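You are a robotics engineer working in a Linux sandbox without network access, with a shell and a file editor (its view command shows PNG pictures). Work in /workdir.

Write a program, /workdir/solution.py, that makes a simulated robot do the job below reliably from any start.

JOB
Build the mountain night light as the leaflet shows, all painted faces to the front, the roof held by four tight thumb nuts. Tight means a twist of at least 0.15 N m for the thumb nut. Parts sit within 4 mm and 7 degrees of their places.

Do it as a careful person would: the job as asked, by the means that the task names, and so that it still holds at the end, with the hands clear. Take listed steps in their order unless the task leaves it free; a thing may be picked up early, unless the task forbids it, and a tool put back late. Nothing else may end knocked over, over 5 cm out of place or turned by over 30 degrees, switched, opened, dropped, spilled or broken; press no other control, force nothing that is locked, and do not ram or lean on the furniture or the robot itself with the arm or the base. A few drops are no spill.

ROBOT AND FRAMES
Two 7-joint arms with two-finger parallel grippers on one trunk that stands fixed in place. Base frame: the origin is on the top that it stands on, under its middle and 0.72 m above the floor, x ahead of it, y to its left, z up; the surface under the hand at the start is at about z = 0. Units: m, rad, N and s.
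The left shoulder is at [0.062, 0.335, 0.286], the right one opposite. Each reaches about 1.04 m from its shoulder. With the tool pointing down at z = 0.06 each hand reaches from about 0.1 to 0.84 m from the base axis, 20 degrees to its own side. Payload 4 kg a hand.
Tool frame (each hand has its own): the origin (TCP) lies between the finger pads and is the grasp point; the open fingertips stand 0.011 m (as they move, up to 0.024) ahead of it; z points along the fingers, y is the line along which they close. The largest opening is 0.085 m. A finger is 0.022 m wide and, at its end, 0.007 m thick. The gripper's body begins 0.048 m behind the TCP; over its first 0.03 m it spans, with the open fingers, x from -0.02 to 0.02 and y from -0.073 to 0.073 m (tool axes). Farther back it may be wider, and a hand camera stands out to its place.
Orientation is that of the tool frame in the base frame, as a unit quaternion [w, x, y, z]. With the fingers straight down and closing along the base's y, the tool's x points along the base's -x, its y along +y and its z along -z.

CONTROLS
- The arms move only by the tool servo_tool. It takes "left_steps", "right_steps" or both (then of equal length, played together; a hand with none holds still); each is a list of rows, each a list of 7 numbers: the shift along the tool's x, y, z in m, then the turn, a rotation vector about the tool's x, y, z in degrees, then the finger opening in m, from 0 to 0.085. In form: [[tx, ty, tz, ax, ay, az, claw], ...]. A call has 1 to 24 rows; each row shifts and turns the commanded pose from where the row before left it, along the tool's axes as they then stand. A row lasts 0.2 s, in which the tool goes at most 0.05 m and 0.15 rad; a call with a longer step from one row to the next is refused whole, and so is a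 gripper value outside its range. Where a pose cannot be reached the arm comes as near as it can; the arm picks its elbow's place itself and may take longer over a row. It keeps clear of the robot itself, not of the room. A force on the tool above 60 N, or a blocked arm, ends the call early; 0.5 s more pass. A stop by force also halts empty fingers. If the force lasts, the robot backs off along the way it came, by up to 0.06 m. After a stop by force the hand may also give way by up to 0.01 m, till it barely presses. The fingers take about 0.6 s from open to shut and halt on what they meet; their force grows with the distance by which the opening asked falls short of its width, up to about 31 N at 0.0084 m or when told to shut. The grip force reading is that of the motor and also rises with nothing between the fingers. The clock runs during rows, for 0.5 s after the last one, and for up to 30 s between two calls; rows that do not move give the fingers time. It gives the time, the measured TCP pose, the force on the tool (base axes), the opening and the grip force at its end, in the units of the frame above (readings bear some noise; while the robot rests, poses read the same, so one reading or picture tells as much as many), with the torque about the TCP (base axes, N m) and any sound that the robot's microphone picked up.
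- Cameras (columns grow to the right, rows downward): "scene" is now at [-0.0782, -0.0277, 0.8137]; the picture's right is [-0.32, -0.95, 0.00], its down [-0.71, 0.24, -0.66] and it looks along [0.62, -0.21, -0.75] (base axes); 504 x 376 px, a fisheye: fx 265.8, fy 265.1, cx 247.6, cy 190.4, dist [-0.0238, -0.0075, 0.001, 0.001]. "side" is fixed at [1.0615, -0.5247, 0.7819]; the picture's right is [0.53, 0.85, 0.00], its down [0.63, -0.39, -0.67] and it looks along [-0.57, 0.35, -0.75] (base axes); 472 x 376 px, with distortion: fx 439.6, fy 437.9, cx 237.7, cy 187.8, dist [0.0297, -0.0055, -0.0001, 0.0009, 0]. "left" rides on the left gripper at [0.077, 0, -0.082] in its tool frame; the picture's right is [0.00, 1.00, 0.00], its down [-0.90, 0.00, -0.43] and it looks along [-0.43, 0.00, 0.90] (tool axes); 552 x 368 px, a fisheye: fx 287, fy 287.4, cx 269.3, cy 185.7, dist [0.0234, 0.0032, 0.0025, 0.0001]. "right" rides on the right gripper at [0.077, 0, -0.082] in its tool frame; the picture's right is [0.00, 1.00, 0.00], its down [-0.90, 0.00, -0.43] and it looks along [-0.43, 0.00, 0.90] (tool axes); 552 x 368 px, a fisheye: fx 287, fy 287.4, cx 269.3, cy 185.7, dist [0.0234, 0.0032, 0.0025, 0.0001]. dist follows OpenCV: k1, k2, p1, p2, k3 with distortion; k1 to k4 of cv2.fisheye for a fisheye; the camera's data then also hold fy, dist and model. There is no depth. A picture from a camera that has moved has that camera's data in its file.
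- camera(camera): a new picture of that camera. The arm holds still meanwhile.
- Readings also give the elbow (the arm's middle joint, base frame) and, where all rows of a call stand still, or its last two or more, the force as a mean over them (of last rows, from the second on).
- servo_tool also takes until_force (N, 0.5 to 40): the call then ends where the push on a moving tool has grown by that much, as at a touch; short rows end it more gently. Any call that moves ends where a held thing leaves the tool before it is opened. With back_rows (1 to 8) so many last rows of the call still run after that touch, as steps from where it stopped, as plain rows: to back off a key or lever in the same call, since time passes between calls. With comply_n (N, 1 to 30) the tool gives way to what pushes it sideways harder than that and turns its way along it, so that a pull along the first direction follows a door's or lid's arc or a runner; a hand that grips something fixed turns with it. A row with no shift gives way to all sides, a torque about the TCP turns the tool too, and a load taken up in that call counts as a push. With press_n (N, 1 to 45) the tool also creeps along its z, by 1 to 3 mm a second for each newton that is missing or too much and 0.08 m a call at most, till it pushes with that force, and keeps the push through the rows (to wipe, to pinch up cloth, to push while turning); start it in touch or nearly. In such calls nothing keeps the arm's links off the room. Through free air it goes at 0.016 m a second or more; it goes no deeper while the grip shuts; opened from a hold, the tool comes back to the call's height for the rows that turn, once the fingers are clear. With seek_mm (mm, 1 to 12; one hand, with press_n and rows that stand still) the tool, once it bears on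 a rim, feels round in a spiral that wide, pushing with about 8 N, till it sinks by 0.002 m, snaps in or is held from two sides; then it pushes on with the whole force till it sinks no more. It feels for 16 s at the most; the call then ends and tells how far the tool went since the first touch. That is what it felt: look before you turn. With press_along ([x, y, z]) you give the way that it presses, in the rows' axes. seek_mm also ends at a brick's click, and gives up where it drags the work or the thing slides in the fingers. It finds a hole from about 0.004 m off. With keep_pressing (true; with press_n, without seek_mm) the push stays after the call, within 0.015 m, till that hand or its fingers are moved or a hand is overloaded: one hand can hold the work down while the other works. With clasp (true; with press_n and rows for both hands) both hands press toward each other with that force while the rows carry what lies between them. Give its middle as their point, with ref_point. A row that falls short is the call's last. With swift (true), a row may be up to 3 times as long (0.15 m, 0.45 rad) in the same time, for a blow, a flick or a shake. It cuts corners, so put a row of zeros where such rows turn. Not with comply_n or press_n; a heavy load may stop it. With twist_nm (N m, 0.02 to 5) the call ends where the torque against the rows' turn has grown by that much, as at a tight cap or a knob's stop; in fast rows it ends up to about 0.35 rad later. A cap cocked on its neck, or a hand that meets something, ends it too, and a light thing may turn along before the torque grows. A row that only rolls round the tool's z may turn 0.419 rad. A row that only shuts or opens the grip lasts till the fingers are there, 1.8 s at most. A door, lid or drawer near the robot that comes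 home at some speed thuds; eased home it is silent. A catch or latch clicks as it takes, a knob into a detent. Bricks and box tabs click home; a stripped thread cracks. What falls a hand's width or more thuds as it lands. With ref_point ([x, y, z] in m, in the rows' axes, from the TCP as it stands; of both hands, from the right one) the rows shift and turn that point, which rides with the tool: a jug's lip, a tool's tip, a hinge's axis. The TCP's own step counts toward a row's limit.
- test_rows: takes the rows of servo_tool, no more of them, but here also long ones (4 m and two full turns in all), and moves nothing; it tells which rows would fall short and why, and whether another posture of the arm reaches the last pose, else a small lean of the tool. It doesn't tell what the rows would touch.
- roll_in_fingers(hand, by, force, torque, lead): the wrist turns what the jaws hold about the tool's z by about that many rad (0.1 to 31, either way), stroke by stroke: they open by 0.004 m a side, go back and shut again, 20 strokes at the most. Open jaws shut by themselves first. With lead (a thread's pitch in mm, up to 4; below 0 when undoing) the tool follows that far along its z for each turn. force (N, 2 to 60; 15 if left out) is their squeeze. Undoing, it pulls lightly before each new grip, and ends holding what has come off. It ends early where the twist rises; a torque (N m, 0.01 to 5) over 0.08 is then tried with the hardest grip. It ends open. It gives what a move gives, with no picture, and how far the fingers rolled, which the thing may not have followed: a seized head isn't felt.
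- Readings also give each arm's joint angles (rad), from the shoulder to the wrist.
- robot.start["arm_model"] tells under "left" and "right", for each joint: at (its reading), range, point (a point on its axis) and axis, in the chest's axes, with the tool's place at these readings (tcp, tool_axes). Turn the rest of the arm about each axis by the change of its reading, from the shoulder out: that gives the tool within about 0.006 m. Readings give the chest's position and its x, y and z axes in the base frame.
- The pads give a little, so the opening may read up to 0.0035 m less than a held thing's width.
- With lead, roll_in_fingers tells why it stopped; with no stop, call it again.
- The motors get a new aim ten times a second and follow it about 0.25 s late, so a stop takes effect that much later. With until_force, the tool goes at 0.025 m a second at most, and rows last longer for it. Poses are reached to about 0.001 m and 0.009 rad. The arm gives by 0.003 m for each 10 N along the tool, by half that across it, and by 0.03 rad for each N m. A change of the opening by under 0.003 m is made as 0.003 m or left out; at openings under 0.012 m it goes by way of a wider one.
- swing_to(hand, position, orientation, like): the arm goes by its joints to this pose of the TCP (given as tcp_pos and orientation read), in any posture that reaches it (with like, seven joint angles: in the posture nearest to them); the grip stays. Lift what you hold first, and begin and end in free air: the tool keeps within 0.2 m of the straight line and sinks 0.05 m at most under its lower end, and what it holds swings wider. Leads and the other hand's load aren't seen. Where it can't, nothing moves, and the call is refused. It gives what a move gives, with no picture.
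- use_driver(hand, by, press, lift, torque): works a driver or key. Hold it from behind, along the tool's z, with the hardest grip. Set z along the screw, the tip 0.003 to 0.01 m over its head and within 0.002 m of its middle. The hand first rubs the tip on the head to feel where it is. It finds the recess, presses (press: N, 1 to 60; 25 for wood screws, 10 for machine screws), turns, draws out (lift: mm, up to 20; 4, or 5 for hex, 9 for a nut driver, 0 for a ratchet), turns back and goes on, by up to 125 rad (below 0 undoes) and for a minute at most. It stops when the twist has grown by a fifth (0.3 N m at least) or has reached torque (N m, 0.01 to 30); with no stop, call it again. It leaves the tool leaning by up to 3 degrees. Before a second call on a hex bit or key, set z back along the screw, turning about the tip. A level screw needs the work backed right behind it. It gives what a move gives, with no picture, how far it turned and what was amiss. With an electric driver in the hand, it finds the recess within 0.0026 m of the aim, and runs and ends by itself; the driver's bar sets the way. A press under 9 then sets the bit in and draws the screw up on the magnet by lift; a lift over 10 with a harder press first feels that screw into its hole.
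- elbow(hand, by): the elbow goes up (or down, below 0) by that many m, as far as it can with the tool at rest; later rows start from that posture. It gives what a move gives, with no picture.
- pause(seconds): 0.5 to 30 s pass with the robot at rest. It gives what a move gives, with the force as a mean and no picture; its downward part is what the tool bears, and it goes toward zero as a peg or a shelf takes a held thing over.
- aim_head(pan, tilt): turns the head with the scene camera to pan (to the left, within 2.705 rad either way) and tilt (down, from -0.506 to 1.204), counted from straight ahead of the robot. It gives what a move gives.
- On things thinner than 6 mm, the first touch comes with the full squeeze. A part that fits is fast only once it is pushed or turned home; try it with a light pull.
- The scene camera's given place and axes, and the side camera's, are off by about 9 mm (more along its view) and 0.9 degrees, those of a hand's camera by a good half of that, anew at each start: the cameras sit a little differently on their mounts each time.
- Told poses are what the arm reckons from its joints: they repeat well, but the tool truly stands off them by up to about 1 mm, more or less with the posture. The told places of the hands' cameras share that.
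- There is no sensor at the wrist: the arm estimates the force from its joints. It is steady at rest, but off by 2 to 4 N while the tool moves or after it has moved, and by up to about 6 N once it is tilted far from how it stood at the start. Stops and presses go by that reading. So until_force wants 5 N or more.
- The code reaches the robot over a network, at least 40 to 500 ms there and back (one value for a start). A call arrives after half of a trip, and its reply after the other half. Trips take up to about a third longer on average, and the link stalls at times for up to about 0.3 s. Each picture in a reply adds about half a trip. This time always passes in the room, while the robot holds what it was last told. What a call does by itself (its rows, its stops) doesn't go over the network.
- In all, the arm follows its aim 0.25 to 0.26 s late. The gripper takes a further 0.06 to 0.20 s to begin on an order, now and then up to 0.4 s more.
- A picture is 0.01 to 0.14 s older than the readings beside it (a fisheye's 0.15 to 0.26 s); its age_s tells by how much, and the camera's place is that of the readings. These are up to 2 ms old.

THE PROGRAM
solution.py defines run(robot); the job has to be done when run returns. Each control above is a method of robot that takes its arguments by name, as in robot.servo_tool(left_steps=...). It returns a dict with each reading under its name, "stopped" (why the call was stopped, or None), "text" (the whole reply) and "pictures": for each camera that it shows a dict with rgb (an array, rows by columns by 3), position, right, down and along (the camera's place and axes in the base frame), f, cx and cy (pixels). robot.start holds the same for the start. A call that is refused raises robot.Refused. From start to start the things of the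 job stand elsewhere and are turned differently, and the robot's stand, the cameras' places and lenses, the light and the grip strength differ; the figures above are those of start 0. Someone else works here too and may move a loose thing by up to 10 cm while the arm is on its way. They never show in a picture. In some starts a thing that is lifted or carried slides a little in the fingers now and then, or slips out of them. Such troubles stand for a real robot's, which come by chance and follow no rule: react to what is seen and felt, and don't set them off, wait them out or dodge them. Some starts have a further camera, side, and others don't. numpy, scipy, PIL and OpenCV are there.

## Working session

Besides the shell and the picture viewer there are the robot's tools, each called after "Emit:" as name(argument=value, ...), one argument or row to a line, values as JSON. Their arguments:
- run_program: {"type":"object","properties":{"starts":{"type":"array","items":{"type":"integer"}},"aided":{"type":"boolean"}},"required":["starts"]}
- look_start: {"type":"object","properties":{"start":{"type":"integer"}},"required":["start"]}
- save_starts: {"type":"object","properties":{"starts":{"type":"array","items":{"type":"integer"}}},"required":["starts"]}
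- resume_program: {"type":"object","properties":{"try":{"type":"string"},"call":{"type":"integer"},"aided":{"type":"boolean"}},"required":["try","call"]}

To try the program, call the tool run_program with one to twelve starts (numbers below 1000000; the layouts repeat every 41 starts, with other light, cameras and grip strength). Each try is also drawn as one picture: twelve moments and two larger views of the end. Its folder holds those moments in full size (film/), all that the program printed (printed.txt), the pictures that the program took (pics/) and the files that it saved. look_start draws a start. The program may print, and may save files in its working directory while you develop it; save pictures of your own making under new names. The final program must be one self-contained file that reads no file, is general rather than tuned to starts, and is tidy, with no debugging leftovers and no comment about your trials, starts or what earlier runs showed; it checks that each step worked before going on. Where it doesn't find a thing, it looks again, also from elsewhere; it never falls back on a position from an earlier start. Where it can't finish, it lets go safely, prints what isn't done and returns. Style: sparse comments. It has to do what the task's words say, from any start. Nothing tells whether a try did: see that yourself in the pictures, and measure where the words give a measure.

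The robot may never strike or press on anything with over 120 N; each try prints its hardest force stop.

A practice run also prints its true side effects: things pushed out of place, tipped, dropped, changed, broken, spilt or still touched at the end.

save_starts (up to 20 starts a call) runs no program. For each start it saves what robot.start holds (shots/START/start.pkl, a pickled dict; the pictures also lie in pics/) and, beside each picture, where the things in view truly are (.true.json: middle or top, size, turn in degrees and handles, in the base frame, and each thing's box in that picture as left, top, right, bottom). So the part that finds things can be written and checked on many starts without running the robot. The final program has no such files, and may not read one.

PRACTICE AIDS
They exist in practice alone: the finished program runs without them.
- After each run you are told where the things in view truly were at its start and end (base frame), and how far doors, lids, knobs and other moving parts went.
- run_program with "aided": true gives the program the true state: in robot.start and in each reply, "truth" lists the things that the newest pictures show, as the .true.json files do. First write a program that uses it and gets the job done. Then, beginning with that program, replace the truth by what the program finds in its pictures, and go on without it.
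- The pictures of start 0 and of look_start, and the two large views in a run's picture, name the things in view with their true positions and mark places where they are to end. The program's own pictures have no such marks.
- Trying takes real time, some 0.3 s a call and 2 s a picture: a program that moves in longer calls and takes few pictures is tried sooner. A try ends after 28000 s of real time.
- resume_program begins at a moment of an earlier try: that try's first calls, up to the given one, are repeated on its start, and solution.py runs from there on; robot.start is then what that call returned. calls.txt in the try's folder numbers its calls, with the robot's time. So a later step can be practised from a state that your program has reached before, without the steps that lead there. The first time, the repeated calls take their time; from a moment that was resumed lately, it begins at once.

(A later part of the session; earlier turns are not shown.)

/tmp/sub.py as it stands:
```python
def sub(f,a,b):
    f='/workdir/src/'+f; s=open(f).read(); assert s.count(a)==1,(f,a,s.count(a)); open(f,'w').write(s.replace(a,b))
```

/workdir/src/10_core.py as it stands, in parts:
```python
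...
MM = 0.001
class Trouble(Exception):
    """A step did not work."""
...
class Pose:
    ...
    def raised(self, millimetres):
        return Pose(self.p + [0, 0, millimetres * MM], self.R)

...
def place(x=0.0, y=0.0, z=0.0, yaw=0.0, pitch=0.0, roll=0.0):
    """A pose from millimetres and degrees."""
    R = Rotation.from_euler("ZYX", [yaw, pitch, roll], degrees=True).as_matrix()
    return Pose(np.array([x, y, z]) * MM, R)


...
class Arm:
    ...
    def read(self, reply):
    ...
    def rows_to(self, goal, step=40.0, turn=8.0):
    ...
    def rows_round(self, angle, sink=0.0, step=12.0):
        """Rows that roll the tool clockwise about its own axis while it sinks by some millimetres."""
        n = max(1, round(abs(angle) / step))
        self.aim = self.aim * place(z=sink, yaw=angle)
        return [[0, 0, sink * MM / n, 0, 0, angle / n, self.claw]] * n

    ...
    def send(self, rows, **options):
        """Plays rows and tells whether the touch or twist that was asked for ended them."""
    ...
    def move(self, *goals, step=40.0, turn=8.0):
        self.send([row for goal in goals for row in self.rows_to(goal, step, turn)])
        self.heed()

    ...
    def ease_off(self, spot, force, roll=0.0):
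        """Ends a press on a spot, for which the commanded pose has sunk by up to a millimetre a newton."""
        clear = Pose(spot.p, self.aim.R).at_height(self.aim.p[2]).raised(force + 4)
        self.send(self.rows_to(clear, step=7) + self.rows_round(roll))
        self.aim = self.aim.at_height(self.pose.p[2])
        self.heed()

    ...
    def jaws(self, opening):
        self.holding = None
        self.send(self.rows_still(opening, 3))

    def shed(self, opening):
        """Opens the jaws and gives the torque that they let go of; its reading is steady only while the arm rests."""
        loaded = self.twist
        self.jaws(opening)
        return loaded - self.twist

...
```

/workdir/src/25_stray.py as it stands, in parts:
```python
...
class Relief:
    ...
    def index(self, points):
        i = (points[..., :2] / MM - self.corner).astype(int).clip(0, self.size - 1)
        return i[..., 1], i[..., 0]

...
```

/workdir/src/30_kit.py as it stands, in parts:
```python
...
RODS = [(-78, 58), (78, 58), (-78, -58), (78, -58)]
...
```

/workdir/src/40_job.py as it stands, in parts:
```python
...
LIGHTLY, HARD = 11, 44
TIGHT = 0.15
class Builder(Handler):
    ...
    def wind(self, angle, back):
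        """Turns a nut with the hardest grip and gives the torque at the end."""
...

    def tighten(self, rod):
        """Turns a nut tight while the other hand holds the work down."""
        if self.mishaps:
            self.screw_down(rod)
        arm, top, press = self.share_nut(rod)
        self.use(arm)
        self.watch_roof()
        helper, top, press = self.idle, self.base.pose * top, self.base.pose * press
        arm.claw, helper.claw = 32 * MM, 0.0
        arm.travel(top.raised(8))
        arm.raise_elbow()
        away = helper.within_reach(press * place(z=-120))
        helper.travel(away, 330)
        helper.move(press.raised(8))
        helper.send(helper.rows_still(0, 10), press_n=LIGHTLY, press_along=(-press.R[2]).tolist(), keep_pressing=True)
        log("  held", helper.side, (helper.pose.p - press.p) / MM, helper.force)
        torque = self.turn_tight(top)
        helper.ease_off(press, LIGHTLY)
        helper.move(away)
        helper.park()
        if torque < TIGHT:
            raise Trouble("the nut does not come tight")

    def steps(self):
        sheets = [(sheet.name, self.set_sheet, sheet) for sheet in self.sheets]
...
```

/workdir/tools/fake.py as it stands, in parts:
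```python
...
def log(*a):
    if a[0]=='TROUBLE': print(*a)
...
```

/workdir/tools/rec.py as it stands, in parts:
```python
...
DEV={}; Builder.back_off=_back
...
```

```bash
cd /workdir && for s in 32 62 64 66; do echo == $s; grep -A1 "pressed" runs/032_start$s/log.txt | grep -v '^--' | cut -c1-110 | paste - - ; done; sed -n 150,220p runs/032_start40/log.txt | cut -c1-140; diff <(cat src_028/40_job.py) src/40_job.py
```

```text
== 32
[366 1038s]   pressed 38 [ 0.65 -3.8  -0.17] [-0.3 -4.4 37.9] 7.0 0.43	[367 1040s]   shed 0.35 [0.5 0.1 1.9] 12.2
[421 1137s]   pressed 38 [-0.54 -1.3  -0.37] [-0.5  0.1 37.1] 7.7 0.05	[422 1139s]   shed 0.13 [-0.4 -0.2  1.7] 11.2
[425 1143s]   pressed 44 [-0.34 -1.4  -0.47] [-2.5  1.3 43.4] 12.5 0.01	[426 1145s]   shed 0.2 [0.6 1.8 0.4] 15.7
[478 1238s]   pressed 38 [ 2.39 -2.22 -0.27] [ 1.8 -5.7 39.9] 7.7 0.18	[479 1240s]   shed 0.2 [-0.8  0.9 -1.3] 12.2
[534 1338s]   pressed 38 [-1.38 -3.68 -0.27] [-1.6 -3.6 36.6] 0.0 -0.08	[535 1341s]   shed 0.06 [-0.2  1.6 -0.5] 12.2
[538 1345s]   pressed 44 [-0.58 -3.98 -0.27] [-3.   0.6 43.4] 9.0 0.06	[539 1347s]   shed 0.2 [1.5 1.6 0.6] 15.4
== 62
[392 1102s]   pressed 38 [-1.9   0.09 -0.46] [-4.7  2.5 36.9] 9.2 0.23	[393 1104s]   shed 0.1 [1.  0.6 3.4] 11.5
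[396 1108s]   pressed 44 [-3.    0.99 -0.46] [-7.3  8.7 43.2] 14.5 0.2	[397 1110s]   shed 0.17 [-0.5  1.5  0.5] 14.7
[451 1212s]   pressed 38 [-0.4  -1.29 -0.66] [-2.1  1.8 36.4] 9.2 0.14	[452 1215s]   shed 0.06 [0.8 2.9 0.8] 12.5
[507 1311s]   pressed 38 [ 1.64 -2.68 -0.26] [ 0.9 -4.3 39. ] 7.5 0.27	[508 1313s]   shed 0.15 [-0.8  1.3  1.2] 11.2
[561 1402s]   pressed 38 [ 1.14 -1.16 -0.06] [-1.4 -3.4 36.4] 8.0 0.3	[562 1404s]   shed 0.28 [-1.9 -1.  -2.4] 12.5
[565 1408s]   pressed 44 [ 2.14 -1.06 -0.16] [-1.3 -1.9 40.8] 14.0 0.36	[566 1410s]   shed 0.31 [-1.5  0.7 -2. ] 15.2
== 64
[354 1062s]   pressed 38 [-1.36 -0.91 -0.71] [-3.9 -0.5 37.3] 8.4 0.15	[355 1064s]   shed 0.3 [ 2.3 -3.4  2. ] 11.7
[358 1068s]   pressed 44 [-3.26 -0.41 -0.71] [-10.6   5.9  44.9] 13.5 0.22	[359 1071s]   shed 0.14 [-2.2 -0.3  1. ] 14.7
[411 1166s]   pressed 38 [ 2.62 -3.33 -0.41] [ 1.2 -2.5 38.7] 8.1 0.05	[412 1168s]   shed 0.18 [1.2 1.4 0.6] 11.7
[465 1262s]   pressed 38 [ 1.95 -3.45 -0.51] [ 3.  -5.2 38.3] 7.5 0.05	[466 1264s]   shed 0.29 [1.5 2.2 1.8] 11.1
[519 1356s]   pressed 38 [ 0.94 -0.83 -0.51] [-1.7 -0.8 38.9] 8.1 0.0	[520 1359s]   shed 0.2 [-0.2  1.  -1. ] 12.3
== 66
[472 1177s]   pressed 38 [-0.32 -1.73 -0.64] [-2.6 -5.  39.3] 8.3 0.35	[473 1180s]   shed 0.37 [-1.3 -0.4  1.2] 11.7
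[476 1183s]   pressed 44 [-1.12 -2.83 -0.74] [-5.2 -9.2 43.5] 13.3 0.28	[477 1185s]   shed 0.29 [-0.3 -1.   3.2] 14.3
[530 1279s]   pressed 38 [-0.23 -2.06 -0.14] [-0.1 -2.9 36.2] 8.1 0.02	[531 1281s]   shed 0.24 [1.3 0.7 0. ] 12.5
[534 1285s]   pressed 44 [ 0.37 -2.06 -0.44] [-2.3 -0.5 41.1] 14.3 0.15	[535 1287s]   shed 0.17 [-0.9 -0.4  0.8] 15.1
[587 1377s]   pressed 38 [ 3.15 -2.5  -0.44] [ 2.5 -5.1 37.5] 8.1 0.27	[588 1379s]   shed 0.24 [-1.2 -0.2  1.6] 11.7
[644 1481s]   pressed 38 [ 0.85 -0.79 -0.34] [ 0.3 -1.7 37.5] 8.1 0.2	[645 1482s]   shed 0.22 [ 0.2 -1.   4.2] 11.2
[648 1486s]   pressed 44 [ 2.45 -0.69 -0.44] [-1.3 -3.9 42.3] 12.5 0.24	[649 1488s]   shed 0.27 [-0.5 -1.2  0.7] 14.8
[387 684s]   gripped [ 0.38  0.12  0.62  0.09 -0.24  0.01] 4.0 22.4 [-0.9  0.3  1.2]
[391 690s]   refit base [-0.34 -0.33 -0.55 -0.09] 0.98 365
[395 695s]   refit base [-0.2  -0.19 -0.28 -0.05] 0.99 301
[398 704s]   entry (0, 0) 5 [1.04 0.57 6.74] [-1.2 -0.7 -1.1]
[400 708s]   entry (0, 0) 8 [-1.8   0.31  2.04] [-1.  -0.5  2. ]
[402 711s]   entry (0, 0) 10 [-0.13 -0.13  2.24] [-3.7  0.5  1. ]
[406 717s]   entry (0, 0) 5 [ 0.1   0.15 14.34] [-2.3  0.6 -0.9]
[408 720s]   entry (0, 0) 8 [ 0.04 -0.55 13.24] [-1.   1.1  0. ]
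[411 726s]   entry (-0.6, 0) 5 [-0.28  0.38  1.84] [-0.2 -0.3  1.5]
[413 729s]   entry (-0.6, 0) 8 [-0.59  0.31  1.94] [-0.7 -1.5  2.6]
[415 732s]   entry (-0.6, 0) 10 [-0.37  0.49  1.84] [-1.1 -2.6  1.4]
[429 754s]   in hand [-0.22 -1.08] 0.71 [ 1.17 -1.76  0.09] 0.88 707
[429 754s] TROUBLE it does not go in
[432 758s] ==  mountain+1
[435 760s]   refit base [ 0.09  0.01 -0.44 -0.2 ] 0.97 341
[439 766s]   refit base [-0.01  0.17 -0.21 -0.12] 0.97 267
[442 777s]   entry (0, 0) 5 [ 0.76 -0.09  0.22] [-1.2  2.5  1.6]
[444 780s] == light bar
[447 783s]   refit light bar [-1.18 -0.81 -0.06 -1.52] 1.0 144
[447 783s]   chose [  4.62   0.    15.06   0.    -8.   180.  ] 0.0
[452 791s]   gripped [ 0.1  -0.02 -0.12  0.23 -0.08 -0.11] 15.2 25.1 [-1.4  0.5  1.1]
[454 794s] TROUBLE it slipped out of the fingers
[457 797s] ==  light bar+1
[460 800s]   refit light bar [-2.    0.6   0.01 -1.69] 0.09 144
[472 815s]   search light bar -0.16 [227.04  56.27  -0.16  -1.93   0.     0.  ] 0.28 [72  2  3  1  1  3] [188  20  20  20  20  20]
[472 815s]   search light bar -0.16 [212.71  56.91  -0.16  -2.35   0.     0.  ] 0.32 [79  3  4  3  2  0] [188  20  20  20  20  20]
[472 815s]   search light bar -0.16 [142.66 286.31  -0.16  -9.87   0.     0.  ] 0.53 [160  16  12  19  11  12] [282  30  30  30  30  30]
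[492 846s]   fallen 0.58 [  2.81 147.81 -18.78 170.91  -0.25  90.06] 4644
[492 846s]   pick up 62 42.37 left False [ 44.65  22.48 -13.   -16.     0.    90.  ] 26 [ 424.97   -5.07   38.07  175.79   15.75 -179.93]
[500 887s]   pinch 2.59 [-0.8 -1.6  3.6]
[502 890s]   gripped [-0.    0.21  0.14  0.07 -0.   -0.14] 25.9 25.9 [-0.7 -1.9  3.8]
[513 918s]   pinch 1.44 [-0.3 -0.9  1.5]
[515 921s]   gripped [-0.39 -0.32 -0.43 -0.54 -0.1   0.3 ] 15.2 25.6 [-2.2  1.   2.6]
[527 946s]   refit light bar [ 2.   -1.26 -0.08 -0.35] 1.0 144
[527 946s]   chose [  4.62   0.    15.06   0.    -8.   180.  ] 0.0
[532 954s]   gripped [ 0.03 -0.07 -0.08 -0.1   0.14 -0.2 ] 15.2 26.1 [-1.4 -0.2  2.1]
[536 960s]   refit base [ 0.58  0.69 -0.15 -0.09] 0.99 356
[540 965s]   refit base [-0.33  0.04 -0.13  0.01] 0.96 215
[543 974s]   entry (0, 0) 5 [1.03 0.97 4.66] [-0.4 -1.   2.8]
[546 978s]   entry (0, 0) 5 [0.47 0.32 4.36] [-1.2  0.2  0.1]
[549 982s]   entry (-0.6, 0) 5 [-0.98 -0.16  4.76] [-1.8  1.4  0.4]
[552 986s]   entry (0.6, 0) 5 [0.78 0.39 4.46] [ 0.1 -1.1  0.8]
[555 991s]   entry (0, 0.6) 5 [ 0.11 -0.36  0.76] [-0.7 -1.4  1. ]
[562 1000s]   bar [ 0.51 -0.35  1.44 -0.17 -1.93  0.  ] 1.0
[562 1000s] == sky
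[565 1004s]   refit panel rack [-0.25 -0.23  0.09 -0.01] 0.98 193
[565 1004s]   chose [  0.    0.   96.3   0.    0.  180. ] 0.0
[570 1012s]   gripped [ 0.15  0.15  0.3   0.09  0.34 -0.12] 4.0 21.9 [-1.3  0.5  0.7]
[574 1018s]   refit base [-0.34 -0.64 -0.13 -0.03] 0.98 246
[578 1022s]   refit base [-0.19  0.35 -0.4  -0.16] 0.84 300
[581 1033s]   entry (0, 0) 5 [-0.17 -0.07  0.34] [-0.6  0.9  2. ]
[583 1036s] STOP before left screen
[583 1036s] real 2730.01
4c4,5
< LIGHTLY, FIRMLY, HARD = 11, 36, 44
---
> LIGHTLY, HARD = 11, 44
> TIGHT = 0.15
198,207c199,232
<     def twist(self, top, presses=(0,) * 10):
<         """Small turns, any press kept on the nut's middle; gives the mean torque, as read and as the wrist lags."""
<         arm, torques, unloaded = self.arm, [], self.arm.force
<         for press in presses:
<             shift = 0.5 * (top.p - arm.pose.p) + 0.3 * MM * (arm.force - unloaded)
<             goal = Pose(shift * [1, 1, 0] * bool(press)) * arm.aim * place(yaw=5)
<             arm.send(arm.rows_to(goal, turn=2), **({"press_n": press} if press else {}))
<             torques.append((arm.twist, wrap(arm.pose.yaw - arm.aim.yaw) / 1.5))
<         log("  twist", presses[-1], (arm.pose.p - top.p) / MM, arm.force, arm.squeeze, np.mean(torques[1:], 0), np.max(torques, 0))
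<         return np.mean(torques[1:], 0)
---
>     def wind(self, angle, back):
>         """Turns a nut with the hardest grip and gives the torque at the end."""
>         arm = self.arm
>         arm.jaws(0)
>         arm.send(arm.rows_round(angle, step=2))
>         log("  wound", angle, arm.width, arm.squeeze, arm.force, arm.twist)
>         torque = arm.shed(30)
>         log("  shed", torque, arm.force)
>         arm.send(arm.rows_round(-back))
>         return torque
> 
>     def bear_down(self, top):
>         """Turns a nut with the fingertips pressed ever harder on its middle, and gives the torque at the end."""
>         arm, torque = self.arm, 0.0
>         arm.jaws(8)
>         unloaded = arm.force
>         with suppress(Trouble):  # an outstretched arm cannot press this hard
>             for presses, opening in (((LIGHTLY, 22, 33, 38, 38, 38), 12), ((HARD,) * 3, 15)):
>                 for press in presses:
>                     shift = 0.5 * (top.p - arm.pose.p) + 0.3 * MM * (arm.force - unloaded)
>                     arm.send(arm.rows_to(Pose(shift * [1, 1, 0]) * arm.aim * place(yaw=5), turn=2), press_n=press)
>                 log("  pressed", press, (arm.pose.p - top.p) / MM, arm.force, arm.width, arm.twist)
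>                 shed = arm.shed(opening)
>                 log("  shed", shed, arm.force, arm.width)
>                 torque = max(torque, shed)
>         arm.ease_off(top, HARD)
>         return torque
> 
>     def turn_tight(self, top):
>         self.arm.move(top.raised(-9), step=4)
>         torques = [self.wind(angle, 19) for angle in (50, 15, 15, 15, 15, 15, 15)]
>         self.arm.move(top.raised(4))
>         log("SWEEP", np.array(torques), self.bear_down(top))
>         return 1.0
210,213c235
<         """Turns a nut with the hardest grip till the pads slip over its ribs, while the other hand holds the work.
< 
<         The torque peaks at each rib, by half above its mean. A weak grip is helped out with a firm press from above.
<         """
---
>         """Turns a nut tight while the other hand holds the work down."""
228,241c250
<         arm.move(top.raised(-9), step=4)
<         free = self.twist(top)
<         arm.move(top.raised(-9))
<         arm.jaws(0)
<         torque, weak = np.mean(self.twist(top) - free), arm.squeeze < 37
<         log("  tight?", torque, arm.width)
<         arm.jaws(32)
<         arm.move(top.raised(4))
<         if weak:
<             arm.jaws(8)
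<             torque = max(torque, (self.twist(top, [LIGHTLY, 2 * LIGHTLY] + [FIRMLY] * 5) - free)[0])
<             with suppress(Trouble):  # an outstretched arm cannot press this hard
<                 self.twist(top, [HARD - 4, HARD, HARD])
<             arm.ease_off(top, HARD)
---
>         torque = self.turn_tight(top)
245c254
<         if torque < 0.07:
---
>         if torque < TIGHT:
247d255
<         print(f"The fingers slip on the nut at about {torque:.2f} N m.")
```

```bash
cd /workdir
cat src/30_kit.py | sed -n 60,175p; grep -n "symmetry" src/*.py; grep -h "press_n': 44" runs/032_start62/trace.txt | cut -c1-420 | head -5; cat tools/rec.py | head -40; ls runs/032_start40/*.pkl
```

```text
class Part(Thing):
    """Something that is carried by one of its `holds`, on which the jaws read `width`.

    Once it has fallen, it is sought along its `trail` by its `outline` and `tints`, and taken by one of its `pinches`.
    """

    def __init__(self, name, size, model, width, holds, outline=(), tints=(WOOD, WOOD), pinches=(), **more):
        super().__init__(name, size, model, **more)
        self.width, self.holds, self.outline, self.tints, self.pinches = width, holds, outline, tints, list(pinches)
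        self.rim, self.trail = width if self.symmetry else 0.0, []


class Sheet(Part):
    """A part with a tab. Its frame lies in the middle of its shoulder."""

    def __init__(self, name, rack, stall, paint, skyline, holds, spans, windows=()):
        x, y, length, width = SLOTS[name]
        self.rack, self.stall, self.slot = rack, place(*stall), place(x, y, yaw=0 if length > width else 90)
        (half, height), tab = np.max(skyline, 0), max(length, width) / 2
        foot = [(half, 0), (tab, 0), (tab, -11.2), (-tab, -11.2), (-tab, 0), (-half, 0)]
        outline = [lines(ANY, corners + corners[:1]) for corners in (skyline + foot, *windows)]
        pinches = side_grips(spans, SHEET)
        for point, inward in zip(outline[0].points[3::7] / MM, outline[0].up[3::7]):
            lean = np.degrees(np.arctan2(inward[0], -inward[1]))
            pinches += [(grip(*(point + 11 * inward)[:2], lean + more) * place(yaw=turn), SHEET)
                        for more in (0, 30, -30) for turn in (0, 180)]
        super().__init__(name, (2 * half, 2 * SHEET, TAB), (), SHEET, holds, outline, (WOOD, paint), pinches,
                         height=height)
        rack.load[name] = self.stall, self


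class Kit:
    def __init__(self):
        holes = [circle(WARM, x, y, 0, 7.2, dark=True, count=12) for x, y in RODS]
        self.base = Thing("base", (180, 140, 26), base_model(), 360)
        self.racks = panels, figures = (
            Thing("panel rack", (130.5, 256, 12), [rectangle(WARM, 0, 0, 0, 130.5, 256, spacing=3.0, margin=3.0)]),
            Thing("figure rack", (164, 28, 12), [rectangle(WARM, 0, 0, 0, 164, 28, margin=2.0)]))
        self.bar = Part(
            "light bar", (90, 15, 26), bar_model(), 15, grips(8, -9, (8, 12), (0,)) + [grip(-8, -9, 8, 180)],
            [rectangle(ANY, 0, -13, 0, 90, 26)], (WHITE, WHITE),
            side_grips([(x, -13, 26, 0) for x in (-30, 30, -38, 38)], 6)
            + [(place(z=-26) * DOWN * hold, 15) for x in (-28, 28) for hold in grips(x, -11, (30, -30, 10, -10))])
        self.pillar = Part(
            "pillar", (16, 16, 100), [circle(LIGHT, 0, 0, 0, 7.0, dark=True, count=16), circle(WARM, 0, 0, 0, 16)],
            16, grips(0, -18, yaws=(0,)), [rectangle(ANY, 0, -50, 0, 17, 100)],
            pinches=side_grips([(0, z, 16, 90) for z in (-60, -72, -85, -45)], 12, range(0, 360, 20)), symmetry=0)
        self.roof = Part("roof", (180, 140, 5), roof_model() + holes, 14, grips(0, 5, yaws=(0,)),
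                         floor=RACK_TOP, height=22)
        self.nut = Part(
            "nut", (24, 24, 14),
            [circle(WARM, 0, 0, 0, 6.8, dark=True, count=16), circle(WARM, 0, 0, 0, 22.4, count=32)], 22.7,
            [grip(0, abs(lean) / 8 - 11.5, lean, yaw) for lean in LEANS for yaw in (0, 30, -30, 60, -60, 90, -90)],
            symmetry=0)
        screen = (WOOD, [(-45, 98), (45, 98)], grips(0, 72),
                  [(x, z, 10.5, 90) for x in (-13, 13, -39.5, 39.5) for z in (45, 32)],
                  [[(x - 8, 16), (x + 8, 16), (x + 8, 75), (x - 8, 75)] for x in (-26, 0, 26)])
        self.sheets = [
            Sheet("title plate", panels, (0, -113), WHITE, [(-50, 16), (50, 16)],
                  [grip(side * x, z, lean, yaw) for side, yaw in ((1, 0), (-1, 180))
                   for x, z, lean in ((18, 5.5, 13), (26, 6, 16), (32, 6, 18), (38, 6.5, 22))],
                  [(-13, 2, 27.5, 0), (13, 2, 27.5, 0), (-39, 8, 16, 0), (39, 8, 16, 0)]),
            Sheet("pine", figures, (-60, 0), (0.33, -0.72), [(-9, 10), (0, 42), (9, 10)],
                  grips(0, 18, (-4, 4, -6, 6)), [(0, -1, 18, 90), (0, 5, 18, 90), (0, -13, 11, 90)]),
            Sheet("tent", figures, (-2, 0), (-0.42, -0.56), [(-14, 4), (0, 30), (14, 4)],
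                  grips(0, 14, (4, -4)), [(0, z, 28, 90) for z in (-3, 2, 7)] + [(0, -13, 16, 90)]),
            Sheet("cabin", figures, (58, 0), (-0.9, -0.22), [(-12, 19), (0, 31), (12, 19)],
                  grips(0, 16, (6, -6, 8, -8)), [(0, -1, 24, 90), (0, -13, 20, 90)]),
            Sheet("forest", panels, (0, -76), (0.3, -0.27),
                  [(-64, 16), (-62, 16), (-51, 46), (-41, 16), (-31, 38), (-23, 16), (41, 16), (50, 42), (59, 16),
                   (64, 16)],
                  grips(-21, 6, (0, 4, -4))
                  + [grip(-22 - lean / 5, 7 + lean / 10, lean, 180) for lean in range(8, 25, 4)],
                  [(18, 2, 27.5, 0), (26, 2, 27.5, 0)]),
            Sheet("hill", panels, (0, -39), (0.45, -0.05), [(-64, 24), (-42, 38), (-16, 30), (30, 56), (64, 30)],
                  grips(15, 30), [(-19, 11.5, 46, 0), (-50, 19, 38, 0)]),
            Sheet("mountain", panels, (0, -2), (-0.2, 0.5), [(-64, 45), (-26, 80), (4, 53), (25, 63), (64, 35)],
                  grips(-24, 58), [(8, 24, 71, 0), (25, 26, 74, 0)]),
            Sheet("sky", panels, (0, 35), (0.15, 0.07), [(-64, 98), (64, 98)], grips(0, 72), []),
            Sheet("left screen", panels, (0, 74), *screen),
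            Sheet("right screen", panels, (0, 113), *screen)]
        self.loose = [*self.racks, self.bar, self.pillar, self.roof, self.nut]


PALM = (((-20, -44, -80), (20, 44, -14)), ((-14, -67, -95), (14, 67, -45)), ((-38, -40, -250), (38, 40, -90)),
        ((37, -19, -135), (97, 19, -80)), ((-56, -25, -135), (-37, 25, -80)))
FINGER = [lines(LIGHT, [(-7, 34), (-7, 5), (7, 5), (7, 34)], 7.0, 1.0),
          lines(ANY, [(-10.8, 34), (-10.8, 2), (-8, -1), (8, -1), (10.8, 2), (10.8, 34)], 5.0, 1.0),
          circle(LIGHT, 0, 23, 13, 2.8, dark=True, count=10)]


def hand(opening):
    """The hand as boxes in the tool's frame."""
    boxes, tip = list(PALM), tip_at(opening)
    for side in (1, -1):
        for breadth, thickness, back in ((11, 6.5, 0), (11, 13, 7), (14, 31, 37)):
            low, high = sorted((side * opening / 2, side * (opening / 2 + thickness)))
            boxes.append(((-breadth, low, tip - 60), (breadth, high, tip - back)))
    return boxes


@cache
def hand_points(opening):
    return surface(hand(opening), 7)


def gap(pose, points, boxes=PALM):
    """The distances in millimetres from some points to the nearest of some boxes."""
    points = pose.inv()(points) / MM
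    return np.min([np.linalg.norm(points - np.clip(points, low, high), axis=1) for low, high in boxes], 0)


def post(x, y, top, radius):
    """Points on an upright cylinder."""
    return np.array([(x + radius * np.cos(a), y + radius * np.sin(a), z)
                     for a in np.arange(8) * np.pi / 4 for z in np.arange(top, 20, -8.0)]) * MM
src/30_kit.py:48:    """Something that is found by the edges on its top. It looks the same after a turn of `symmetry` degrees."""
src/30_kit.py:50:    def __init__(self, name, size, model, symmetry=180, floor=MAT_TOP, height=0.0):
src/30_kit.py:52:        self.name, self.model, self.symmetry, self.top, self.height = name, model, symmetry, floor + self.hang, height
src/30_kit.py:69:        self.rim, self.trail = width if self.symmetry else 0.0, []
src/30_kit.py:106:            pinches=side_grips([(0, z, 16, 90) for z in (-60, -72, -85, -45)], 12, range(0, 360, 20)), symmetry=0)
src/30_kit.py:113:            symmetry=0)
src/35_scene.py:55:        yaws = np.arange(-thing.symmetry / 2, thing.symmetry / 2, 3.0) if thing.symmetry else [0.0]
src/35_scene.py:59:            for _, guess in candidates(shots, thing.model, around, 450, yaws, 3 if thing.symmetry else 10):
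src/35_scene.py:60:                fit = Fit(shots, thing.model, guess, (3, 3, 0, 0, 0, 3 * bool(thing.symmetry)), thing.blockers(guess))
src/35_scene.py:64:                    alike = not thing.symmetry and fit.share > 0.87
src/35_scene.py:71:        fit = Fit([shot], thing.model, thing.pose, (2, 2, 0.3, 0, 0, 1.0 * bool(thing.symmetry)), blockers)
src/35_scene.py:79:        return bool(thing.symmetry) or fit.shows(share)
src/35_scene.py:118:            for pose in [*filter(None, [thing.pose]), *thing.spots][:1 if thing.symmetry else 4]:
src/35_scene.py:120:                if thing.symmetry:
src/38_hands.py:106:        return NEAR_PECKS + (FAR_PECKS if self.mishaps or not self.arm.part.symmetry else [])
394 1105.7 servo_tool {'left_steps': 3, 'press_n': 44} [0.3743, -0.1098, 0.1771] [-8.1, 7.2, 31.6] [0.08, 0.06, 0.16] 0.0127 2.4 [1.012, 0.651, 0.11, 1.361, -0.07, 1.131, -0.817] None ["left joints allow a turn about the tool's z of: [4.538, -2.967]"]
395 1107.0 servo_tool {'left_steps': 3, 'press_n': 44} [0.3736, -0.1089, 0.177] [-10.2, 7.4, 42.0] [-0.11, -0.08, 0.15] 0.0127 1.8 [0.998, 0.646, 0.087, 1.37, -0.056, 1.121, -0.742] None ["left joints allow a turn about the tool's z of: [4.538, -2.967]"]
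396 1108.2 servo_tool {'left_steps': 3, 'press_n': 44} [0.3735, -0.1071, 0.1769] [-7.3, 8.7, 43.2] [-0.3, 0.25, 0.2] 0.0145 4.6 [0.979, 0.635, 0.059, 1.391, -0.045, 1.098, -0.658] None ["left joints allow a turn about the tool's z of: [4.363, -3.142]"]
453 1215.8 servo_tool {'left_steps': 3, 'press_n': 44} [0.5326, -0.0961, 0.177] [-5.9, 6.9, 24.2] [-0.17, 0.11, 0.24] 0.0132 1.4 [0.726, 0.887, -0.017, 0.894, 0.017, 1.353, -0.021] None ["left joints allow a turn about the tool's z of: [3.491, -3.316]"]
454 1217.1 servo_tool {'left_steps': 3, 'press_n': 44} [0.5332, -0.0953, 0.1766] [-6.2, 7.9, 39.6] [-0.22, 0.14, 0.2] 0.0152 3.8 [0.712, 0.876, -0.04, 0.92, 0.03, 1.325, 0.058] None ["left joints allow a turn about the tool's z of: [3.316, -3.491]"]
"""offline recovery on saved drops with the kinematic fake: python3 tools/rec.py 0/91 o0/86 ..."""
import sys; ARGS=sys.argv[1:]; sys.argv=sys.argv[:1]
exec(open('tools/ev.py').read()); RealFit=Fit
src=open('tools/fake.py').read(); r=open('tools/reach.py').read(); exec(r[r.index('import json'):]); exec(src[src.index("exec(open('tools/kin"):])
DEV={}; Builder.back_off=_back
def log(*a):
    if a[0].strip() in('TROUBLE','fallen','pick up','shove'): print('  ',*[round(float(v),2) if isinstance(v,(float,np.floating)) else v.round() if isinstance(v,np.ndarray) else v for v in a],end=';')
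for c in ARGS:
    d,old,shots,part=case(c); r=Fake(int(c.lstrip('o').split('/')[0])%41)
    candidates=lambda *a,**k:[(1,r.B)]; calibrate=lambda *a:(Pose(),r.B,0); b=Builder(r); b.attempt(b.prepare); r.notes={}; r.step='rec'; t0=r.t
    T=all_things(b)
    for k,t in all_things(old).items():
        if t.pose or t.spots or t.load: T[k].pose,T[k].spots,T[k].load=t.pose,t.spots,{q:(s,T[o.name]) for q,(s,o) in t.load.items()}
    part=T[part.name]; b.mishaps=['x']; part.trail=[d['point']]; seen=[]; part.spots=[]; part.pose=None
    def lc(arm,point):
        if seen: raise Trouble('looks elsewhere')
        seen.append(1); return shots
    Arm.look_closely=lc; print(c,part.name,end=' '); t=time.time()
    try:
        if part in b.sheets: b.set_sheet(part)
        else: b.recover(part); b.stand_aside()
    except Trouble as e: print('   TROUBLE',e,end=';')
    print('  ',b.arm.side,round(r.t-t0),'s',round(time.time()-t),'cpu',{k:len(v) for k,v in r.notes.items() if k=='SHORT'},flush=True)
runs/032_start40/drop_0492.pkl
runs/032_start40/insp_0099.pkl
runs/032_start40/insp_0177.pkl
runs/032_start40/insp_0212.pkl
runs/032_start40/insp_0247.pkl
runs/032_start40/insp_0429.pkl
runs/032_start40/state_cabin.pkl
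runs/032_start40/state_forest.pkl
runs/032_start40/state_hill.pkl
runs/032_start40/state_left_screen.pkl
runs/032_start40/state_light_bar+1.pkl
runs/032_start40/state_light_bar.pkl
runs/032_start40/state_mountain+1.pkl
runs/032_start40/state_mountain.pkl
runs/032_start40/state_pine.pkl
runs/032_start40/state_sky.pkl
runs/032_start40/state_survey.pkl
runs/032_start40/state_tent.pkl
runs/032_start40/state_title_plate+1.pkl
runs/032_start40/state_title_plate+2.pkl
runs/032_start40/state_title_plate+3.pkl
runs/032_start40/state_title_plate.pkl
```

View /workdir/runs/032_start40/film.png

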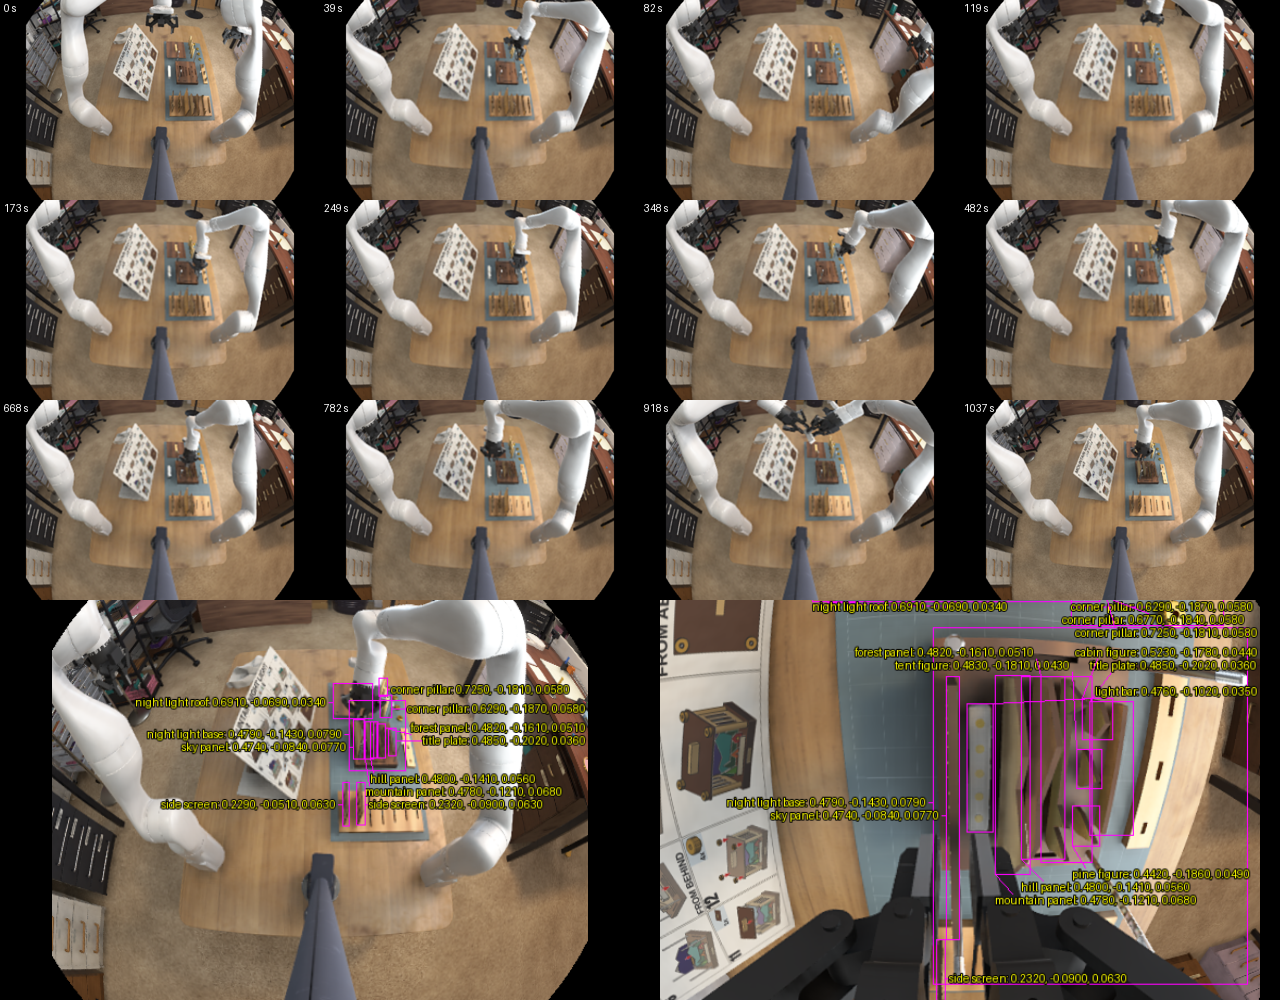

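```bash
cd /workdir && cat /tmp/sub.py && python3 - <<'E'
exec(open('/tmp/sub.py').read())
s=open('src/40_job.py').read()
old=s[s.index("    def wind(self, angle, back):"):s.index("    def tighten(self, rod):")]
new='''    def wind(self, angle):
        """Turns a nut with the hardest grip, past a rib or more once the pads slip, and gives the torque at the end."""
        arm = self.arm
        arm.jaws(0)
        arm.send(arm.rows_round(angle, step=2))
        log("  wound", angle, arm.width, arm.squeeze, arm.force, arm.twist)
        torque = arm.shed(30)
        arm.send(arm.rows_round(-28))
        return torque

    def bear_down(self, top):
        """Turns a nut with the fingertips pressed ever harder on its middle, and gives the torques that were read."""
        arm, torques = self.arm, []
        arm.move(top.raised(4))
        arm.jaws(8)
        unloaded = arm.force
        with suppress(Trouble):  # an outstretched arm cannot press this hard
            for presses, opening in (((LIGHTLY, 22, 33, 38, 38, 38), 12), ((HARD,) * 3, 15)):
                for press in presses:
                    shift = 0.5 * (top.p - arm.pose.p) + 0.3 * MM * (arm.force - unloaded)
                    arm.send(arm.rows_to(Pose(shift * [1, 1, 0]) * arm.aim * place(yaw=5), turn=2), press_n=press)
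                log("  pressed", press, (arm.pose.p - top.p) / MM, arm.force, arm.width, arm.twist)
                torques.append(arm.shed(opening))
        arm.ease_off(top, HARD)
        return torques

    def turn_tight(self, top):
        """Turns a nut from the side and then from above, and gives the greater of the two mean torques."""
        self.arm.move(top.raised(-9), step=4)
        self.wind(50)
        gripped, pressed = np.mean([self.wind(25) for _ in range(3)]), []
        for _ in range(3):
            pressed += self.bear_down(top)
            torque = max(gripped, np.mean(pressed or 0.0))
            log("  tight?", gripped, pressed)
            if torque >= TIGHT and len(pressed) > 1:
                break
        return torque

'''
sub('40_job.py',old,new)
sub('40_job.py','''            raise Trouble("the nut does not come tight")
''','''            raise Trouble("the nut does not come tight")
        print(f"Nut {RODS.index(rod) + 1} is tight: it took about {torque:.2f} N m.")
''')
E
grep -n "^RODS" src/*.py; grep -n "shed\|twist\|torque" tools/fake.py; sed -n '/^45[3-7] /p' runs/032_start62/trace.txt | cut -c1-330; sed -n 1,30p tools/ev.py; sed -n 85,142p src/35_scene.py; cat src/25_stray.py | sed -n 95,196p
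```

```text
def sub(f,a,b):
    f='/workdir/src/'+f; s=open(f).read(); assert s.count(a)==1,(f,a,s.count(a)); open(f,'w').write(s.replace(a,b))
src/30_kit.py:7:RODS = [(-78, 58), (78, 58), (-78, -58), (78, -58)]
31:            r.update({k+'_tcp_pos':t,k+'_orientation':[w,x,y,z],k+'_wrist_force':[0,0,0],k+'_torque':[0,0,.4*(s.w[k]==0)],k+'_grasp_force':30,k+'_joint angles':s.q[k],k+'_gripper_width':max(s.w[k],s.thing[k]*MM)})
453 1215.8 servo_tool {'left_steps': 3, 'press_n': 44} [0.5326, -0.0961, 0.177] [-5.9, 6.9, 24.2] [-0.17, 0.11, 0.24] 0.0132 1.4 [0.726, 0.887, -0.017, 0.894, 0.017, 1.353, -0.021] None ["left joints allow a turn about the tool's z of: [3.491, -3.316]"]
454 1217.1 servo_tool {'left_steps': 3, 'press_n': 44} [0.5332, -0.0953, 0.1766] [-6.2, 7.9, 39.6] [-0.22, 0.14, 0.2] 0.0152 3.8 [0.712, 0.876, -0.04, 0.92, 0.03, 1.325, 0.058] None ["left joints allow a turn about the tool's z of: [3.316, -3.491]"]
455 1218.4 servo_tool {'left_steps': 3, 'press_n': 44} [0.5326, -0.0962, 0.1773] [0.3, 3.1, 0.9] [-0.36, 0.14, 0.01] 0.0125 0.1 [0.712, 0.873, -0.052, 0.923, 0.045, 1.319, 0.106] stopped in row 3 (left hand): the held thing left the tool; the commanded pose is now the measured one ["left joints allow a turn about the tool's z of
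456 1220.6 servo_tool {'left_steps': 8} [0.5323, -0.0945, 0.225] [0.5, 2.5, 0.2] [-0.38, 0.2, 0.02] 0.0125 0.0 [0.712, 0.841, -0.054, 0.833, 0.044, 1.438, 0.112] None ["left joints allow a turn about the tool's z of: [3.142, -3.491]"]
457 1222.0 servo_tool {'right_steps': 4} [0.3853, -0.1479, 0.1763] [-0.4, -1.3, -1.2] [0.38, -0.12, 0.12] 0.0 17.7 [0.328, 0.106, -0.112, 2.442, -0.787, 0.11, 0.937] None ["right joints allow a turn about the tool's z of: [4.363, -4.363]"]
"""search on saved drop pictures vs truth: ev.py 19/268 o10/86 ... (o = run 016; RUN=027 for others)"""
exec(open('tools/runs.py').read()); import warnings,os; warnings.simplefilter('ignore'); cv2.setNumThreads(1)
_ec=edge_cloud
def edge_cloud(*a):
    f=f'/tmp/cl_{RUN}_{CASE.replace("/","_")}.npy'
    if not os.path.exists(f): np.save(f,_ec(*a))
    return np.load(f)
RUN=os.environ.get('RUN','026')
def case(c):
    global CASE; CASE=c; n,k=c.lstrip('o').split('/')
    if c[0]=='o':
        d=drop(f'runs/016_start{n}/drop_{int(k):04d}.pkl'); shots=d['shots']; d['point']=d['source'].p; d['truth']=[d['truth']]
        class R: start=pickle.load(open('shots/0/start.pkl','rb'))
        b=Builder(R); T=all_things(b)
        for k in ('base','panel rack','figure rack'):
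            p,load=d['things'][k]; T[k].pose=p and Pose(*p); T[k].load={q:((T[q].slot if k=='base' else T[q].stall),T[q]) for q in load if q in T and T[q] in b.sheets}
    else: d,b,shots=saved(f'runs/{RUN}_start{n}/drop_{int(k):04d}.pkl')
    part=all_things(b)[d['step'].rstrip(' 1234')]
    return d,b,shots,part
if __name__=='__main__':
  for c in sys.argv[1:]:
    d,b,shots,part=case(c); t0=time.time(); s=b.survey(part,shots,d['point']); sc,pose,cl=b.find_fallen(s,d['point']); pickle.dump((sc,PK(pose),cl),open(f'/tmp/fp_{RUN}_{c.replace("/","_")}.pkl','wb'))
    st=s.standing(part.rack.pose*part.stall)[0] if part in b.sheets else 0
    mid=pose(np.mean(part.box,0)*MM); T=[t for T in d['truth'] for t in T or [] if part.name.split()[-1] in t['name']]
    t=min(T,key=lambda t:np.linalg.norm(mid-t['centre'])) if T else dict(centre=[0,0,0],tilt=-1,yaw=0)
    print(f"{c:8}{part.name[:8]:9}{sc:.2f} st {st:.2f} err {np.linalg.norm(mid-t['centre'])/MM:3.0f} tilt {np.degrees(np.arccos(pose.R[2,2])):.0f}/{t['tilt']} yaw {wrap(pose.yaw-t['yaw']):.0f} far {np.hypot(*(mid-d['point'])[:2])/MM:.0f}/{np.hypot(*(t['centre']-d['point'])[:2])/MM:.0f}",flush=True)
                thing.pose = thing.pose or thing.spots.pop(0)
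                if self.refit(thing, self.arm.look_at(thing.pose * over, height)):
                    return
                thing.pose = None
            if turn < turns:
                self.search(thing, self.look_round(turn), (0, -8, 12, -12) if turn else (0,))
        raise Missing(f"the {thing.name} is not in sight")

    def find_base_again(self):
        base = self.base
        shot = self.arm.look_at(base.pose * place(30, 30), 420)
        guesses = [pose for _, pose in candidates([shot], base.model, base.pose, 130, np.arange(-45, 46, 3.0), 5)]
        fit = max((Fit([shot], base.model, guess, (3, 3, 0, 0, 0, 2), base.blockers(guess))
                   for guess in (base.pose, *guesses)), key=lambda fit: fit.good.sum() * fit.shows(0.6))
        log("  again", show(base.pose.inv() * fit.pose), fit.share, fit.good, fit.expected)
        if not fit.shows(0.6):
            raise Missing("the base is not in sight")
        base.pose = fit.pose

    def watch_base(self, look):
        """Corrects the base's pose by the picture that `look` takes of it, wherever it now stands."""
        if not self.refit(self.base, look()):
            self.find_base_again()
            if not self.refit(self.base, look(), 0.5):
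                raise Trouble("the base is not clearly seen")

    def survey(self, part, shots, centre):
        """A search for one part among all else that is known to stand round a place."""
        relief, walls = Relief(centre, 300), [self.base.pose(self.posts)]
        rims = [relief.add_floor(shots, MAT, MAT_TOP)]
        relief.add_points(walls[0])
        for thing in (self.base, *self.loose):
            low, (x, y, _) = thing.box
            for pose in [*filter(None, [thing.pose]), *thing.spots][:1 if thing.symmetry else 4]:
                relief.add_box(Box(pose, low, (x, y, 0)))
                if thing.symmetry:
                    rims += [pose(np.c_[[x, x, -x, -x], [y, -y, -y, y], [z] * 4] * MM) for z in (0, -thing.hang)]
                for seat, other in thing.load.values():
                    if other is not part or part is self.pillar:
                        relief.add_box(Box(pose * seat, *other.box))
                        walls.append((pose * seat)(surface([other.box], 2)))
        return Search(shots, part, relief, rims, np.vstack(walls))

    def find_fallen(self, search, centre):
        """The score and the pose of a part that lies anyhow near a place, and the edges that are left unexplained."""
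        part, shots, props = search.part, search.shots, search.props
        cloud = edge_cloud(shots, centre, 150)
        cloud = cloud[props.under(cloud) > 1.8]
        guesses = [search.tumbles(Pose(centre, self.base.pose.R), 30000)]
        if len(cloud) > 10:
            guesses.append(search.guesses(cloud, np.exp(-np.hypot(*(cloud - centre).T[:2]) / 0.04), 40000))
        score, pose = search.best(*map(np.concatenate, zip(*guesses)))
        if part is self.bar:
            lights = np.array([edges.points.mean(0) for edges in part.model[1:]])
            pose = max((pose, pose * place(z=-part.hang) * DOWN), key=lambda pose: -0.1 * pose.R[2, 2]
                       + np.mean([likeness(shot.colours(pose(lights)), LED) for shot in shots]))
        log("  fallen", score, show(self.base.pose.inv() * pose), len(cloud))
        return score, pose, cloud[(gap(pose, cloud, [part.box]) > 5) & (props.under(cloud) > 5)]

    def __init__(self, shots, part, relief, rims, walls):
        self.shots, self.part, self.relief, self.props = shots, part, relief, relief.widened(3)
        self.points, self.along, self.inward = (np.concatenate([getattr(edges, name) for edges in part.outline])
                                                for name in ("points", "along", "up"))
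        self.tints = np.array([[likeness(shot.rgb, tint) for tint in part.tints] for shot in shots])
        self.tints *= 1 + (self.tints.mean((0, 2, 3), keepdims=True) < RARE)
        self.tensors, self.depths, self.random = [], [], np.random.default_rng(0)
        rims = np.hstack([np.linspace(corners, np.roll(corners, 1, 0), 400) for corners in rims])
        for shot in shots:
            tensor = np.dstack(doubled(*slopes(shot.rgb @ np.float32(OPPONENTS).T)).sum(-1))
            uv, known, depth = shot.project(rims), np.zeros_like(tensor), np.ones(tensor.shape[:2], np.float32)
            known[shot.pixels(uv)] = -doubled(*unit(np.gradient(uv, axis=0)).T).T
            tensor[(unit(tensor) * unit(cv2.GaussianBlur(known, (9, 9), 0))).sum(-1) > 0.88] = 0
            hiding = np.vstack([walls, shot.tool(surface(hand(shot.opening)[len(PALM):], 1))])
            np.minimum.at(depth, shot.pixels(shot.project(hiding)), np.linalg.norm(hiding - shot.eye.p, axis=1))
            self.tensors.append(tensor)
            self.depths.append(cv2.erode(depth, None) + 8 * MM)

    def standing(self, seat):
        """The score and the pose of a sheet that stands, or leans a little, with its tab hidden in a seat."""
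        poses = [seat * place(0, 0, -TAB / 2, roll=lean) * place(z=TAB / 2) * FACE for lean in np.arange(-9, 9.1, 0.5)]
        some = np.flatnonzero(self.points[:, 1] >= 0)
        score = self.looks(np.array([pose.p for pose in poses]), np.array([pose.R for pose in poses]), 1.1, some)
        return score.max(), poses[score.argmax()] * FACE.inv()

    def looks(self, p, R, blur, some):
        """How well the pictures, all of them, show some points of the outline."""
        world, along, inward = (v[some] @ R.transpose(0, 2, 1) for v in (self.points, self.along, self.inward))
        total = weight = 0
        for shot, tensor, depth, tints in zip(self.shots, self.tensors, self.depths, self.tints):
            field = cv2.GaussianBlur(tensor, (0, 0), blur)
            size = np.linalg.norm(field, axis=-1)
            field /= (0.5 * size + 0.5 * cv2.dilate(size, None) + 30)[..., None]
            facing = (unit(shot.eye.p - p) * R[:, :, 2]).sum(1, keepdims=True)
            near = world + (p + R[:, :, 2] * np.sign(facing) * self.part.rim / 2 * MM)[:, None]
            uv, ahead, inside = (shot.project(near + shift * MM) for shift in (0, along, 3 * inward))
            length = np.linalg.norm(ahead - uv, axis=-1) + 1e-9
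            edge = np.maximum(-(doubled(*(ahead - uv).T).T * field[shot.pixels(uv)]).sum(-1), 0) / length
            tint = tints[(((facing > 0) & (self.points[some, 1] >= 0)).astype(int), *shot.pixels(inside))]
            seen = np.linalg.norm(near - shot.eye.p, axis=-1) < depth[shot.pixels(uv)]
            found, expected = (seen * edge * (0.3 + 0.7 * tint)).mean(1), ((0.3 + 0.7 * seen) * length).mean(1)
            clear = np.minimum(abs(facing[:, 0]) / 0.3, 1)
            total, weight = total + clear * np.sqrt(found * expected), weight + clear * expected + 0.05
        return (total / weight) ** 2

    def undersides(self, p, R, some):
        return self.points[some] @ R.transpose(0, 2, 1) + (p - abs(R[:, 2]) * [0, 0, self.part.width / 2 * MM])[:, None]

    def scores(self, p, R, blur, count):
        """Poses count for less if they slant, would topple, are sunk in other things or lie far from the place."""
        some = np.linspace(0, len(self.points), count, endpoint=False).astype(int)
        world = self.undersides(p, R, some)
        sides = (world - world.mean(1, keepdims=True)) @ circle(ANY, 0, 0, 0, 1, count=12).up.T > -2 * MM
        drop = np.where(sides, self.props.under(world)[..., None], np.inf).min(1).max(1)
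        sunk = np.clip(-self.relief.under(world) / 3 - 0.3, 0, 2).mean(1)
        far = np.hypot(*(world.mean(1) - self.relief.centre).T[:2]) - np.ptp(self.points[:, 1]) - 15 * MM
        slant = np.minimum(np.sort(abs(R[:, 2]))[:, 1] / 4, 0.07)
        doubt = 0.93 + slant + np.maximum(drop - 3 * blur, 0) / 20 + np.clip(far / (70 * MM), 0, 0.6)
        return self.looks(p, R, blur, some) * (1 - sunk) / doubt

    def tumbles(self, origin, count):
        """Poses in which the part may come to rest after a short fall: on its foot, on an edge or on a face."""
        random = self.random
        angles = np.c_[random.normal(origin.yaw, 10, count), random.choice([0, 90, 90, 180], count),
                       random.uniform(0, 360, count) * random.integers(2, size=count)]
        R = Rotation.from_euler("ZXZ", angles, degrees=True).as_matrix()
        p = origin(random.normal(0, [20 * MM, 25 * MM, 0], (count, 3))) - R @ self.points.mean(0)
        p[:, 2] -= self.relief.under(self.undersides(p, R, slice(None, None, 3))).min(1) * MM
        return p, R

    def guesses(self, cloud, odds, count):
        """Poses that lay some edge of the outline along some edge of the cloud."""
        random = self.random
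        first, second = random.choice(len(cloud), (2, count), p=odds / odds.sum())
        on = random.integers(len(self.points), size=count)
        signs = random.choice([-1, 1], (2, count, 1))
        ways = np.array([np.linalg.svd(cloud[near] - cloud[near].mean(0))[2][0]
                         for near in KDTree(cloud).query_ball_point(cloud, 7 * MM)])[first]
        up = 0 * ways + [0, 0, 1]
        planes = unit(np.array([cloud[second] - cloud[first], np.cross(ways, up), up, 0 * up]))
        across = np.choose(random.integers(4, size=(count, 1)), planes) + random.normal(0, 0.05, (count, 3))
        own = frames(self.along[on], np.cross([0, 0, 1], self.along[on]))
        R = frames(ways * signs[0], across * signs[1]) @ own.transpose(0, 2, 1)
        upper = self.points[on] + np.sign(R[:, 2]) * [0, 0, self.part.rim / 2 * MM]
        return cloud[first] - np.einsum("nij,nj->ni", R, upper), R

    def best(self, p, R):
        """Breeds better poses from the best of some guesses; gives the winner's score and pose."""
        order = np.argsort(-np.concatenate([self.scores(p[n:n + 5000], R[n:n + 5000], 2.2, 30)
                                            for n in range(0, len(p), 5000)]))
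        middle, radius = self.points.mean(0), self.points.std(0).max()
        for keep, stride, blur in ((400, 2.5, 2.2), (300, 2, 2.2), (200, 1.5, 1.6), (150, 1.5, 1.6), (100, 1, 1.1),
                                   (60, 1, 1.1), (40, 0.7, 0.8), (20, 0.5, 0.8), (12, 0.4, 0.8), (8, 0.3, 0.8)):
            brood = min(10000 // keep, 200)
            p, R = (np.repeat(v[order[:keep]], brood, 0) for v in (p, R))
            noise = self.random.normal(0, stride * MM, (len(p), 6)) * (np.arange(len(p)) % brood > 0)[:, None]
            turned = Rotation.from_rotvec(noise[:, 3:] / radius).as_matrix() @ R
            p, R = p + noise[:, :3] + (R - turned) @ middle, turned
            score = self.scores(p, R, blur, 50).reshape(-1, brood)
            order = (score.argmax(1) + brood * np.arange(len(score)))[np.argsort(-score.max(1))]
        return score.max(), Pose(p[order[0]], R[order[0]]) * FACE.inv()
```

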